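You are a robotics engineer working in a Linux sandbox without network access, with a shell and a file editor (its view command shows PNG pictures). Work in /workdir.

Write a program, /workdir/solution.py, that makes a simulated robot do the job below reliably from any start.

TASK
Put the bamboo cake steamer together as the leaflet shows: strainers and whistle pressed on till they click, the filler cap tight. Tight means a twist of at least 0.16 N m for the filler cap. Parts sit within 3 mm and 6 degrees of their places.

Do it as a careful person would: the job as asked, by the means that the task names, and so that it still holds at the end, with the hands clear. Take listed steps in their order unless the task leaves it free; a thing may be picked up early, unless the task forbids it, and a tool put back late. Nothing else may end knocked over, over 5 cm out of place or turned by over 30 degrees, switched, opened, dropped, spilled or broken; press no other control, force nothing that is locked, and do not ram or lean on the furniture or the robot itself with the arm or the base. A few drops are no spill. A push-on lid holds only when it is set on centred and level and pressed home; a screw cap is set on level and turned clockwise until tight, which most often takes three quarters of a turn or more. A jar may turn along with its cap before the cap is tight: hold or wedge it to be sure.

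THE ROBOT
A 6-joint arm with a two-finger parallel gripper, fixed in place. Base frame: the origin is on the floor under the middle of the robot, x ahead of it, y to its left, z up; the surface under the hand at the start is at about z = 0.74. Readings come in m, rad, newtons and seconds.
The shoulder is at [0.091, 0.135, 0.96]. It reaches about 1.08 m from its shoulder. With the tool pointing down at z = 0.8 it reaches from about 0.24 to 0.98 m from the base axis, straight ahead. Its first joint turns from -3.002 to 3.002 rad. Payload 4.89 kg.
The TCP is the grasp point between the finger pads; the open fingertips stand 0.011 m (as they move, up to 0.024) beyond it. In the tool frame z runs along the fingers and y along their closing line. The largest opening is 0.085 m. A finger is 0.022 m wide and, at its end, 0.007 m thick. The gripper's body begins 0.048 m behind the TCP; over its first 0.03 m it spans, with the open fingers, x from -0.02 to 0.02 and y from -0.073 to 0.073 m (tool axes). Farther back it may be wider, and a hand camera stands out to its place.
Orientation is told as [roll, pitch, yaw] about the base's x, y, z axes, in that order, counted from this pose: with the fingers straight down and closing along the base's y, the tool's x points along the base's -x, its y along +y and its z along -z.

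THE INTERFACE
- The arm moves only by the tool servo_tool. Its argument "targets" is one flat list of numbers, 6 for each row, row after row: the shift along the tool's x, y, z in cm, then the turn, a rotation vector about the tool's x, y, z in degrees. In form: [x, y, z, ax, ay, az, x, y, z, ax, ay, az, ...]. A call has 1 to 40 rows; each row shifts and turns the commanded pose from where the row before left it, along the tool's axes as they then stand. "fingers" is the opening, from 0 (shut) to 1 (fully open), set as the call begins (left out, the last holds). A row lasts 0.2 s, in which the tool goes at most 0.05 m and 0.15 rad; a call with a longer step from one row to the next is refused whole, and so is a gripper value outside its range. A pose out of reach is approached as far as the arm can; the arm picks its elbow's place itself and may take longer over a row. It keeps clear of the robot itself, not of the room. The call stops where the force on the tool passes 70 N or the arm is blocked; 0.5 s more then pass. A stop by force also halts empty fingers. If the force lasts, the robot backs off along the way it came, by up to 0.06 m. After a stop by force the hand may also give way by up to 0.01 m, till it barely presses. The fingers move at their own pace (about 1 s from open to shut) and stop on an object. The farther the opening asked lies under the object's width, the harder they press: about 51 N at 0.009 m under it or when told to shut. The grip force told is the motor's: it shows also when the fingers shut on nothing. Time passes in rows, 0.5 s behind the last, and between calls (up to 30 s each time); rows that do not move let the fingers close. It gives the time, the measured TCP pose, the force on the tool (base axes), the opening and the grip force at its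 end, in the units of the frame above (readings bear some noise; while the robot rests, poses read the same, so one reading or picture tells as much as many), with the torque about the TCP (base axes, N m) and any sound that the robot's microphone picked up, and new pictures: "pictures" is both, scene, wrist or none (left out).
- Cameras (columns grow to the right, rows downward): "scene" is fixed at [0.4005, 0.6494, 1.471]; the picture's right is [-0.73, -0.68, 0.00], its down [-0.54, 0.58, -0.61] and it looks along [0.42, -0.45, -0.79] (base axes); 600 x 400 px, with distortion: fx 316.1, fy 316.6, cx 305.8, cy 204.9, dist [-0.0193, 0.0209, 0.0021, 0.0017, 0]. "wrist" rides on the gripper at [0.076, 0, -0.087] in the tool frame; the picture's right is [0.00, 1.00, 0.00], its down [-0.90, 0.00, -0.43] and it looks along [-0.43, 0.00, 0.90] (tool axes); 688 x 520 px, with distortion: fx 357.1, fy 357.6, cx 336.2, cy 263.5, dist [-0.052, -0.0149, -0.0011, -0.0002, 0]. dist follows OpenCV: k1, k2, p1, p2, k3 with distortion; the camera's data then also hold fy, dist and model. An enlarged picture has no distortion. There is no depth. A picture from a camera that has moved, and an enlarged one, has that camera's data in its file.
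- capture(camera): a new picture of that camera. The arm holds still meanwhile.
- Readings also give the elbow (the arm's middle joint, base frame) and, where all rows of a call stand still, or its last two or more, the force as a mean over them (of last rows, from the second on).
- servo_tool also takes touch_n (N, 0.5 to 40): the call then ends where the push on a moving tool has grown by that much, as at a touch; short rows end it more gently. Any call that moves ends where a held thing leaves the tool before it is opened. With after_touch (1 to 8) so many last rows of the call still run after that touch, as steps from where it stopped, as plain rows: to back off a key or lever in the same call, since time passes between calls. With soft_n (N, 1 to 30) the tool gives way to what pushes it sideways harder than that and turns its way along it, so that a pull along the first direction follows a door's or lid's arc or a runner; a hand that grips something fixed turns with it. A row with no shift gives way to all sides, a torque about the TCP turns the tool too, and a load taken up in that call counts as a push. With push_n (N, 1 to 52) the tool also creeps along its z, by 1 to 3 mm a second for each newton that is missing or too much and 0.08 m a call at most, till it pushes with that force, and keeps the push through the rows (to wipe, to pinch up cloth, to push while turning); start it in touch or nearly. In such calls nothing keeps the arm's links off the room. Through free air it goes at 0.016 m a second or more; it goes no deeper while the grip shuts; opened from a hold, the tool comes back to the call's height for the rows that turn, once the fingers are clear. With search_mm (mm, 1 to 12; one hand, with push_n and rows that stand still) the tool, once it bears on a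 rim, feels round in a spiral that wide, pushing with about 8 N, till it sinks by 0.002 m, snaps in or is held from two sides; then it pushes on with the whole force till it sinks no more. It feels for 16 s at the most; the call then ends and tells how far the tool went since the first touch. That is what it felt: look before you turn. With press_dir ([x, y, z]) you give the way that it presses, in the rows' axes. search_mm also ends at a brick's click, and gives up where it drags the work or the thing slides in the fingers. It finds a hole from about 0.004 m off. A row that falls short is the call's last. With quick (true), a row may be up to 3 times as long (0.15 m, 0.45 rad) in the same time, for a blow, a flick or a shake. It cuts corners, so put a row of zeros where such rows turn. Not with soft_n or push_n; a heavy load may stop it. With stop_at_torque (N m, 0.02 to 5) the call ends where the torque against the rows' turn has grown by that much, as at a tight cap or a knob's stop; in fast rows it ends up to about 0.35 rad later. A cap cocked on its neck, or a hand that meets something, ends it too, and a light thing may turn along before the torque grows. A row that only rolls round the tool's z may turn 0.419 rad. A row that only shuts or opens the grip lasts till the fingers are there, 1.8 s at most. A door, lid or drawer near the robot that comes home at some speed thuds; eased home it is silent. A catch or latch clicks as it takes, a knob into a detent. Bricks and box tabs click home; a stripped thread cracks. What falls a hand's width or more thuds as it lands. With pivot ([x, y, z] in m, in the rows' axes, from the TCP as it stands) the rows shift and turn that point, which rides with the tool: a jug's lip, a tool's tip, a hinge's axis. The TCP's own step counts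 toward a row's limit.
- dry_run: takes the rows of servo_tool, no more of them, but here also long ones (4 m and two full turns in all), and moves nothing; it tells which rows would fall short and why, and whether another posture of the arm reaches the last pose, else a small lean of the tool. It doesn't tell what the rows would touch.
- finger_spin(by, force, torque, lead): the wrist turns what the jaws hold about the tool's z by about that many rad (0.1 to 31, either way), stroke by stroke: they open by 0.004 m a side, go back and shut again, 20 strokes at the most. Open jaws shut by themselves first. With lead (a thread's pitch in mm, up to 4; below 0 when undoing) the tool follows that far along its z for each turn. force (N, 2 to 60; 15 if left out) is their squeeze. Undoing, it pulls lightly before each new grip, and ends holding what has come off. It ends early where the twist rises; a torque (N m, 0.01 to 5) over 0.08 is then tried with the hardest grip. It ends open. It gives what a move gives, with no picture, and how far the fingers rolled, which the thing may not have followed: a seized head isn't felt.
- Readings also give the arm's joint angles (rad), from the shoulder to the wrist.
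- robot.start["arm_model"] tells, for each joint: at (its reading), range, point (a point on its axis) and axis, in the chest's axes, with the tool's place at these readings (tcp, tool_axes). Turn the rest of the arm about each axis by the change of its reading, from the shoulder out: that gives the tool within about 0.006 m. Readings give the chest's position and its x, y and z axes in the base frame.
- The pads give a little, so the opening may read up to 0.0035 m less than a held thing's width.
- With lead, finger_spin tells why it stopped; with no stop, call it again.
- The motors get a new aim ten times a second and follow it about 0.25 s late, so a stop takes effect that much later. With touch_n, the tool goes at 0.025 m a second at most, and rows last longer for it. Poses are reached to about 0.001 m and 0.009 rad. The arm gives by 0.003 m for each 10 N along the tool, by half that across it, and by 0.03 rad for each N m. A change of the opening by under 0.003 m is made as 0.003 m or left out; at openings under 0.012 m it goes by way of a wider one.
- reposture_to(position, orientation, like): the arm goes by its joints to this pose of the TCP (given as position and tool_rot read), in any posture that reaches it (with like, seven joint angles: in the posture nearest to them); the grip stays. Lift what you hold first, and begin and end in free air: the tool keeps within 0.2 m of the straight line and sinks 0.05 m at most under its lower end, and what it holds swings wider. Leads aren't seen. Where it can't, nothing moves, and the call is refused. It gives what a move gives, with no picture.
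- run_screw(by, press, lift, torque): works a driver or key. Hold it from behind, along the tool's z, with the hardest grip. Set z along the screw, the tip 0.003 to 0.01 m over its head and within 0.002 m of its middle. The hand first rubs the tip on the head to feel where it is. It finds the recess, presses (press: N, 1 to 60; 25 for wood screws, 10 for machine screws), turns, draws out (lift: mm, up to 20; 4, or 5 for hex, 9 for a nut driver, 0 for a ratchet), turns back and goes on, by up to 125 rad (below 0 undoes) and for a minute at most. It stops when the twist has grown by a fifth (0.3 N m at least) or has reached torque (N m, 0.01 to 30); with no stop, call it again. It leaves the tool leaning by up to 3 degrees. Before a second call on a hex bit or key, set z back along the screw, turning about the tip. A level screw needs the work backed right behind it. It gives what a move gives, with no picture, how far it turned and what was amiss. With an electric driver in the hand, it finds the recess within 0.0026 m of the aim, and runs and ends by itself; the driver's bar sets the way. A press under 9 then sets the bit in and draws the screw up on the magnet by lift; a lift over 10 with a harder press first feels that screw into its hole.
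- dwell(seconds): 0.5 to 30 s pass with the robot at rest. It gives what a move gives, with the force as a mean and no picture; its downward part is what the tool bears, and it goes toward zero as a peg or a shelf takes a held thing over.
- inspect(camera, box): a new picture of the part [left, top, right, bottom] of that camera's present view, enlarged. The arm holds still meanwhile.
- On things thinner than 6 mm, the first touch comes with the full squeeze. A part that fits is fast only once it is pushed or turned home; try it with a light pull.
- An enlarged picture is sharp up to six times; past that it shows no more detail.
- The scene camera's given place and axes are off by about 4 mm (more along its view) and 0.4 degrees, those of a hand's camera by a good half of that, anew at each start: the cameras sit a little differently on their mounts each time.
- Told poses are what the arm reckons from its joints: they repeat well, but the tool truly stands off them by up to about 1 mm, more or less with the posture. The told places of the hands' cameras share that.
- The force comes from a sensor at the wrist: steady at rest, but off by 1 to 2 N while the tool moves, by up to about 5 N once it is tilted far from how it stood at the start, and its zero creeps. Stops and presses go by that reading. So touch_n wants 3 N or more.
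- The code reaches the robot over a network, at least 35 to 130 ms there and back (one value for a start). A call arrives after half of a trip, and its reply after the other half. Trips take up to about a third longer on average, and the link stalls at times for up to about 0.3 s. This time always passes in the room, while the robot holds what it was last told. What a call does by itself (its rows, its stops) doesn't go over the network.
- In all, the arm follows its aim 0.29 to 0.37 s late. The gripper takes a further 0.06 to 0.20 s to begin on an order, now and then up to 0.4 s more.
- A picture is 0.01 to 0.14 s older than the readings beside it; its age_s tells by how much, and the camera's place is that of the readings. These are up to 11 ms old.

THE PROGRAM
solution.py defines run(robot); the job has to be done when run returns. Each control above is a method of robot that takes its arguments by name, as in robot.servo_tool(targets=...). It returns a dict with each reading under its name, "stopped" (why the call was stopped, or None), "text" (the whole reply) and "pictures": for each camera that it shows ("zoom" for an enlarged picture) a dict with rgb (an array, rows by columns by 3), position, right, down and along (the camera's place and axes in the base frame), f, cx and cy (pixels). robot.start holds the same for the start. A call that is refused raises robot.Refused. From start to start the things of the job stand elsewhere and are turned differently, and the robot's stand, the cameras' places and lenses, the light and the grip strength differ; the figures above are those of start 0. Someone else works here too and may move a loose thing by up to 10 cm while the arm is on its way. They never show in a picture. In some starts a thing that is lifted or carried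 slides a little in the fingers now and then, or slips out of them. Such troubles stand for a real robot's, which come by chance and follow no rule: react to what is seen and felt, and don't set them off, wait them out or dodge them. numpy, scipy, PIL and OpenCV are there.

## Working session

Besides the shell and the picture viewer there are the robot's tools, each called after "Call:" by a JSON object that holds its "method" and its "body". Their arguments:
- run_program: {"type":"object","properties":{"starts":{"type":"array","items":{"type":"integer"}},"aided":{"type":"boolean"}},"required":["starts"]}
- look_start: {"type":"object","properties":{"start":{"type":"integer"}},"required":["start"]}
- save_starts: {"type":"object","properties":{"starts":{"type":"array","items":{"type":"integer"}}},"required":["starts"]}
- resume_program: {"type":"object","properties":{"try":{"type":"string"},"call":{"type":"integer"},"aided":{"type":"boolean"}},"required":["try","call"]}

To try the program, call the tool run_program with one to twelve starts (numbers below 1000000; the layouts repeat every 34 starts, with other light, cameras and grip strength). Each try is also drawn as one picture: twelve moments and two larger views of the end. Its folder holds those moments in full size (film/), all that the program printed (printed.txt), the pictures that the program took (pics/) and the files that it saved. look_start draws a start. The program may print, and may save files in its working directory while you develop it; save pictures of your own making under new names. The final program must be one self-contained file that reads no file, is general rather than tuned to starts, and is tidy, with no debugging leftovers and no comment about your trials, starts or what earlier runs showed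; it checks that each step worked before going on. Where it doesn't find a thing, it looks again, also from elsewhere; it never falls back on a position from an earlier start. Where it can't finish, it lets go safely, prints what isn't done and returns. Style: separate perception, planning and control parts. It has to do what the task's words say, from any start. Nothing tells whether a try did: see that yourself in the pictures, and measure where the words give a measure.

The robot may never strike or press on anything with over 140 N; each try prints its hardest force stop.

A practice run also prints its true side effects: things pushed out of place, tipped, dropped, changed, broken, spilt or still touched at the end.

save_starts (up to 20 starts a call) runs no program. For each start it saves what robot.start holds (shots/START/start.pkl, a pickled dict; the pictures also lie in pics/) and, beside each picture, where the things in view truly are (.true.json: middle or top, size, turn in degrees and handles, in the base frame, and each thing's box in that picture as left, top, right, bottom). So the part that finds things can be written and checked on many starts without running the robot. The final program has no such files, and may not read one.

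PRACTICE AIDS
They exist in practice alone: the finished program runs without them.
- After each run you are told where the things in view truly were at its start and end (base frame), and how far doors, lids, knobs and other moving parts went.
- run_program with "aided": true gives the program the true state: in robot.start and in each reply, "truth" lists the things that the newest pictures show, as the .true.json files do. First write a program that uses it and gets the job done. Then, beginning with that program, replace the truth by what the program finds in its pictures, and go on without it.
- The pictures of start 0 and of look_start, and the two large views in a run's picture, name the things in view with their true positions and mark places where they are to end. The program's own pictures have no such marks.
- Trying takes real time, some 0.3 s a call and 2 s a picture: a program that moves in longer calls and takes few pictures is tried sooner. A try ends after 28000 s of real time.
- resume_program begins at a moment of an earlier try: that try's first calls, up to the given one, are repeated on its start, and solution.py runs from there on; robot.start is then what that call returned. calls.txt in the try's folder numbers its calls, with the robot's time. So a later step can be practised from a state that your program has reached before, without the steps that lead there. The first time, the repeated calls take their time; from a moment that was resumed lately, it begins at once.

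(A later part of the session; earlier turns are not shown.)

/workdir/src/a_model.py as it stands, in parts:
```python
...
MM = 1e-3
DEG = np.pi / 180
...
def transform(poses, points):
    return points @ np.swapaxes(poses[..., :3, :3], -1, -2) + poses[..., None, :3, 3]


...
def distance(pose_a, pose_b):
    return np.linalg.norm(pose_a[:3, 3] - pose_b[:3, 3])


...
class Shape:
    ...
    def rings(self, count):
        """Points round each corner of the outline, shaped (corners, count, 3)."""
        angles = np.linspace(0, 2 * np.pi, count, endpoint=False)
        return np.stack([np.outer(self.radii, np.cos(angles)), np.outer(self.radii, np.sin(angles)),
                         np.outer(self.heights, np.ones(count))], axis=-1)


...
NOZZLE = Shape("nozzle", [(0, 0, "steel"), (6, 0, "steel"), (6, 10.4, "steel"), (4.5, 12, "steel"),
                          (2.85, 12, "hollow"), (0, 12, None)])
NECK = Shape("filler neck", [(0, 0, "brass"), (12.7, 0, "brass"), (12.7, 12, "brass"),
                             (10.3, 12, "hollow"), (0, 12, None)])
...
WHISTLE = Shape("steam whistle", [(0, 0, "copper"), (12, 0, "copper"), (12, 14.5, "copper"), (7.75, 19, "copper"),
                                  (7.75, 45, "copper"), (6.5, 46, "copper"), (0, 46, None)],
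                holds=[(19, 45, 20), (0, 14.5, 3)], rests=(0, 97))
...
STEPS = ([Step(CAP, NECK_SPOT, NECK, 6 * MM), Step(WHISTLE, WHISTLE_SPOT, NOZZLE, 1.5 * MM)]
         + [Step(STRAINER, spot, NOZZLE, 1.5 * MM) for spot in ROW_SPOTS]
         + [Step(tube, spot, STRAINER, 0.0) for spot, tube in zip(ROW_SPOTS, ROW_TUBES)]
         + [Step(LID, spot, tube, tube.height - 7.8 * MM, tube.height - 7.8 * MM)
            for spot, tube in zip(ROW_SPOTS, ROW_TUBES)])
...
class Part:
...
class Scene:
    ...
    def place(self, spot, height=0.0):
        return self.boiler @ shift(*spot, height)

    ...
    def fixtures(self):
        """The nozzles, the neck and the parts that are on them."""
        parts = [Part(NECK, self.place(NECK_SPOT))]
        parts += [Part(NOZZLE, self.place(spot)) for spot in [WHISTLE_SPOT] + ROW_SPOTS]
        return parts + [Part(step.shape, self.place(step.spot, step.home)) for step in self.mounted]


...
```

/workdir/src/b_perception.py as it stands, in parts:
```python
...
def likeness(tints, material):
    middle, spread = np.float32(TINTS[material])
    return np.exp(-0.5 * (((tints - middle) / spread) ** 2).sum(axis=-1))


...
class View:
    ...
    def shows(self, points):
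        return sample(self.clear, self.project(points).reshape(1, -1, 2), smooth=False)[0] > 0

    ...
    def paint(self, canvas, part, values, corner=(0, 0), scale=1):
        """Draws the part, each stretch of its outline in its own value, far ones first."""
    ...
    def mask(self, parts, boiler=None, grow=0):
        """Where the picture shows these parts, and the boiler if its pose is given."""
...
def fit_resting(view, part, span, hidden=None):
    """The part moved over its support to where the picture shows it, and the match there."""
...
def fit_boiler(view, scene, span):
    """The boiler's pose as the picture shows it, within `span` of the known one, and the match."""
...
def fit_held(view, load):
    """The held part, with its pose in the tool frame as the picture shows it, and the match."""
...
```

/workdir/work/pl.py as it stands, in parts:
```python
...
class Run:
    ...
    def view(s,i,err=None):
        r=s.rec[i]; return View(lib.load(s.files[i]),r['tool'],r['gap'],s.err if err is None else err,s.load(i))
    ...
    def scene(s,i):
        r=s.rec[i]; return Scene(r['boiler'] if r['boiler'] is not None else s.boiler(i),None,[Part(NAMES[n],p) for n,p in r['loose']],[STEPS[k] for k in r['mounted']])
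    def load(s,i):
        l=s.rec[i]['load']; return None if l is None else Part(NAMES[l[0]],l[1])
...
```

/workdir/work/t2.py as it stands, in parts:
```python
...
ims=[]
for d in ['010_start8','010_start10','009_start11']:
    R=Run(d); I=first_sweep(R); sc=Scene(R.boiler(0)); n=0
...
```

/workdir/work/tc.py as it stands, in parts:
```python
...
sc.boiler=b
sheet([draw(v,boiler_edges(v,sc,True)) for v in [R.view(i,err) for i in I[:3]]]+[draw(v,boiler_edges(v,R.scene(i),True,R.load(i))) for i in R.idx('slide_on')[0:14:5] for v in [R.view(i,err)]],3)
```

View /workdir/work/a.png

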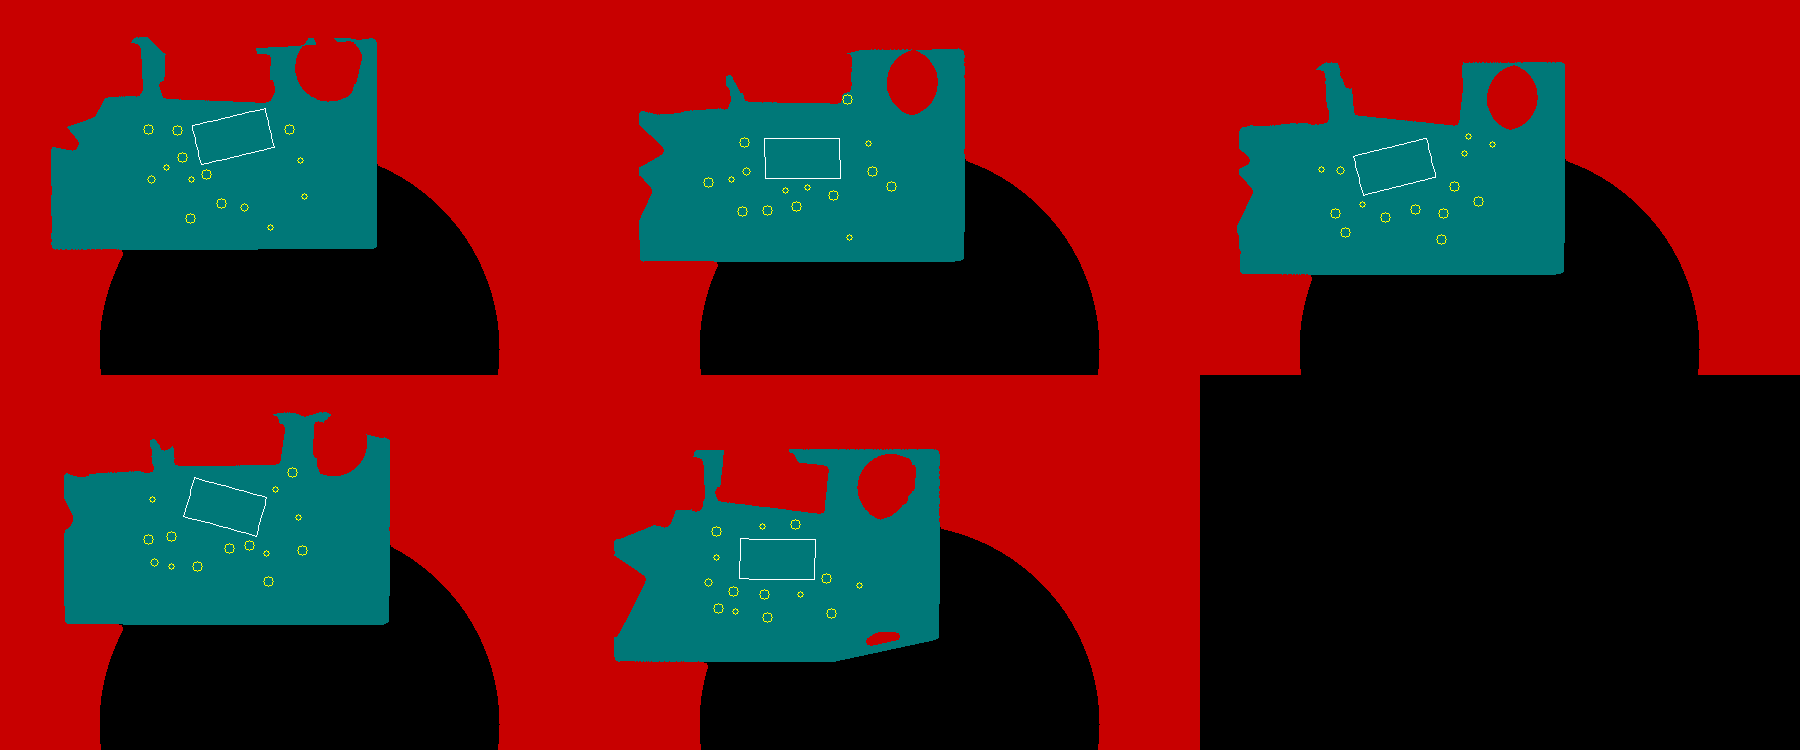

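```bash
cd /workdir/work && cat > t3.py <<'E'
from pl import *
from collections import defaultdict
out=defaultdict(list); held=defaultdict(list)
for d in ['009_start11','010_start7','010_start8','010_start10']:
    R=Run(d)
    for i,r in enumerate(R.rec):
        if r['where']=='look_at':
            v=R.view(i); sc=R.scene(i); sc.boiler=fit_boiler(v,sc,6*MM)[0]
            for st in STEPS:
                p=Part(st.shape,sc.place(st.spot,st.home))
                here=[m for m in sc.mounted if m.spot==st.spot]
                if st in here[:-1] or np.linalg.norm(p.middle-v.eye)>0.3 or not v.shows(transform(p.pose,p.shape.rings(8)).reshape(-1,3)).all(): continue
                if d in('010_start8','010_start10') and st.shape is WHISTLE: continue
                if st not in here and st.host not in (NOZZLE,NECK) and (not here or here[-1].shape is not st.host): continue
                others=[f for f in sc.fixtures() if np.linalg.norm(f.pose[:2,3]-p.pose[:2,3])>0.01]
                hid=v.mask(others,grow=2); m=v.mask([p])&~hid
                if m.sum()<0.7*v.mask([p]).sum(): continue
                q,match=fit_resting(v,p,3*MM,hid)
                cv=np.zeros_like(v.clear); mats=sorted(set(p.shape.materials)); v.paint(cv,q,[1+mats.index(x) for x in p.shape.materials])
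                col=sum(likeness(v.tints[(cv==1+k)&~hid],x).sum() for k,x in enumerate(mats))/((cv>0)&~hid).sum()
                out[st.shape.name,st in here].append((match,distance(q.pose,p.pose)*1000,col))
        if 'slide_on' in r['where']:
            v=R.view(i); l=R.load(i); q,match,t=fit_held(v,l); held[l.shape.name].append((match,t[0]*1000,t[1]*1000,t[2]/DEG))
np.set_printoptions(precision=2)
for k in sorted(out):
    a=np.array(out[k]); print(k,len(a),'match',np.percentile(a[:,0],[0,10,50,90,100]),'off',np.percentile(a[:,1],[50,90,100]),'col',np.percentile(a[:,2],[0,10,50,90,100]))
for k in held: print(k,np.round(held[k],1).T.tolist())
E
python3 t3.py
```

```text
('brass strainer', False) 24 match [0.03 0.05 0.06 0.08 0.09] off [4.57 5.34 5.66] col [0.09 0.1  0.15 0.19 0.2 ]
('brass strainer', True) 38 match [0.6  0.61 0.65 0.7  0.73] off [0.24 0.6  0.89] col [0.34 0.6  0.72 0.79 0.81]
('filler cap', True) 30 match [0.62 0.63 0.66 0.71 0.71] off [0.45 0.85 1.34] col [0.44 0.56 0.66 0.78 0.87]
('short bamboo tube', False) 21 match [0.1  0.1  0.13 0.16 0.2 ] off [4.   5.66 5.66] col [0.08 0.11 0.17 0.33 0.37]
('short bamboo tube', True) 23 match [0.52 0.53 0.58 0.64 0.66] off [0.28 0.6  0.85] col [0.64 0.66 0.69 0.76 0.8 ]
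('steam whistle', True) 15 match [0.54 0.56 0.63 0.67 0.69] off [0.28 0.78 1.02] col [0.52 0.54 0.59 0.62 0.64]
('tall bamboo tube', False) 13 match [0.08 0.08 0.1  0.19 0.2 ] off [3.45 5.66 5.66] col [0.14 0.17 0.22 0.29 0.29]
('tall bamboo tube', True) 21 match [0.55 0.56 0.59 0.62 0.63] off [0.4  0.6  0.89] col [0.55 0.69 0.74 0.82 0.84]
('tube lid', False) 43 match [0.31 0.34 0.4  0.44 0.47] off [0.72 1.88 2.72] col [0.04 0.09 0.16 0.22 0.27]
('tube lid', True) 33 match [0.51 0.54 0.57 0.61 0.65] off [0.45 0.85 0.89] col [0.61 0.66 0.73 0.77 0.78]
filler cap [[0.6, 0.6, 0.6, 0.6], [0.3, 1.6, 0.0, 2.4], [-0.8, -0.3, -0.3, -1.0], [-0.6, 0.0, -0.7, 0.0]]
steam whistle [[0.6, 0.6], [2.4, 3.2], [-0.9, -1.7], [-1.4, -1.6]]
brass strainer [[0.6, 0.6, 0.5, 0.6, 0.5, 0.6, 0.5, 0.6, 0.5, 0.6, 0.6, 0.6, 0.5, 0.6, 0.6, 0.6, 0.6], [0.6, 0.0, -0.8, 0.9, 3.0, 1.7, 2.4, 3.2, 1.7, 1.8, 2.1, 2.7, 0.7, 3.8, 2.0, 2.4, 3.0], [-0.5, 0.4, 0.4, -0.9, -1.6, -1.4, -1.0, -1.8, -1.0, 1.1, 0.5, -0.4, 0.4, -2.3, -1.5, -2.0, -1.4], [-0.6, -0.8, 0.0, -0.6, 0.3, -0.8, 0.0, -1.0, 0.0, -0.3, -2.0, -1.2, -0.8, -0.3, -0.8, 0.0, -1.2]]
short bamboo tube [[0.5, 0.3, 0.5, 0.5, 0.5, 0.6, 0.5, 0.5], [3.8, -0.0, 0.8, 0.0, 1.6, 0.7, 3.8, 0.8], [-0.5, -2.4, -1.7, 0.9, -0.6, 2.1, -0.1, -0.3], [1.7, 5.1, -0.8, 1.1, 0.0, 0.0, 0.6, 0.0]]
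tall bamboo tube [[0.5, 0.6, 0.5, 0.6, 0.5, 0.5, 0.4, 0.6], [0.0, 1.3, 0.3, 0.3, 1.3, 0.8, 4.5, 0.7], [-0.7, 1.3, -0.5, 0.1, 1.7, 1.3, -1.8, -2.3], [-0.8, -0.6, -0.6, 0.3, -0.3, -0.3, 0.3, 0.0]]
tube lid [[0.4, 0.6, 0.5, 0.5, 0.6, 0.5, 0.5, 0.5, 0.6, 0.6, 0.6, 0.5, 0.4, 0.6, 0.5, 0.5], [0.7, 0.3, 0.3, 0.6, 1.8, 2.0, 2.4, 1.1, 1.4, 3.1, 2.4, 2.4, 3.5, 2.4, 3.1, 4.1], [-0.9, 0.1, 0.8, 0.4, -1.9, -0.9, -2.0, -1.6, -0.8, 0.4, 0.0, -0.6, -1.6, -2.3, -2.0, -2.0], [-0.8, -0.0, -0.3, 0.6, -0.6, 0.0, 0.0, -0.3, -1.0, -0.1, 0.0, 1.7, 0.6, 0.0, -0.1, 0.8]]
```

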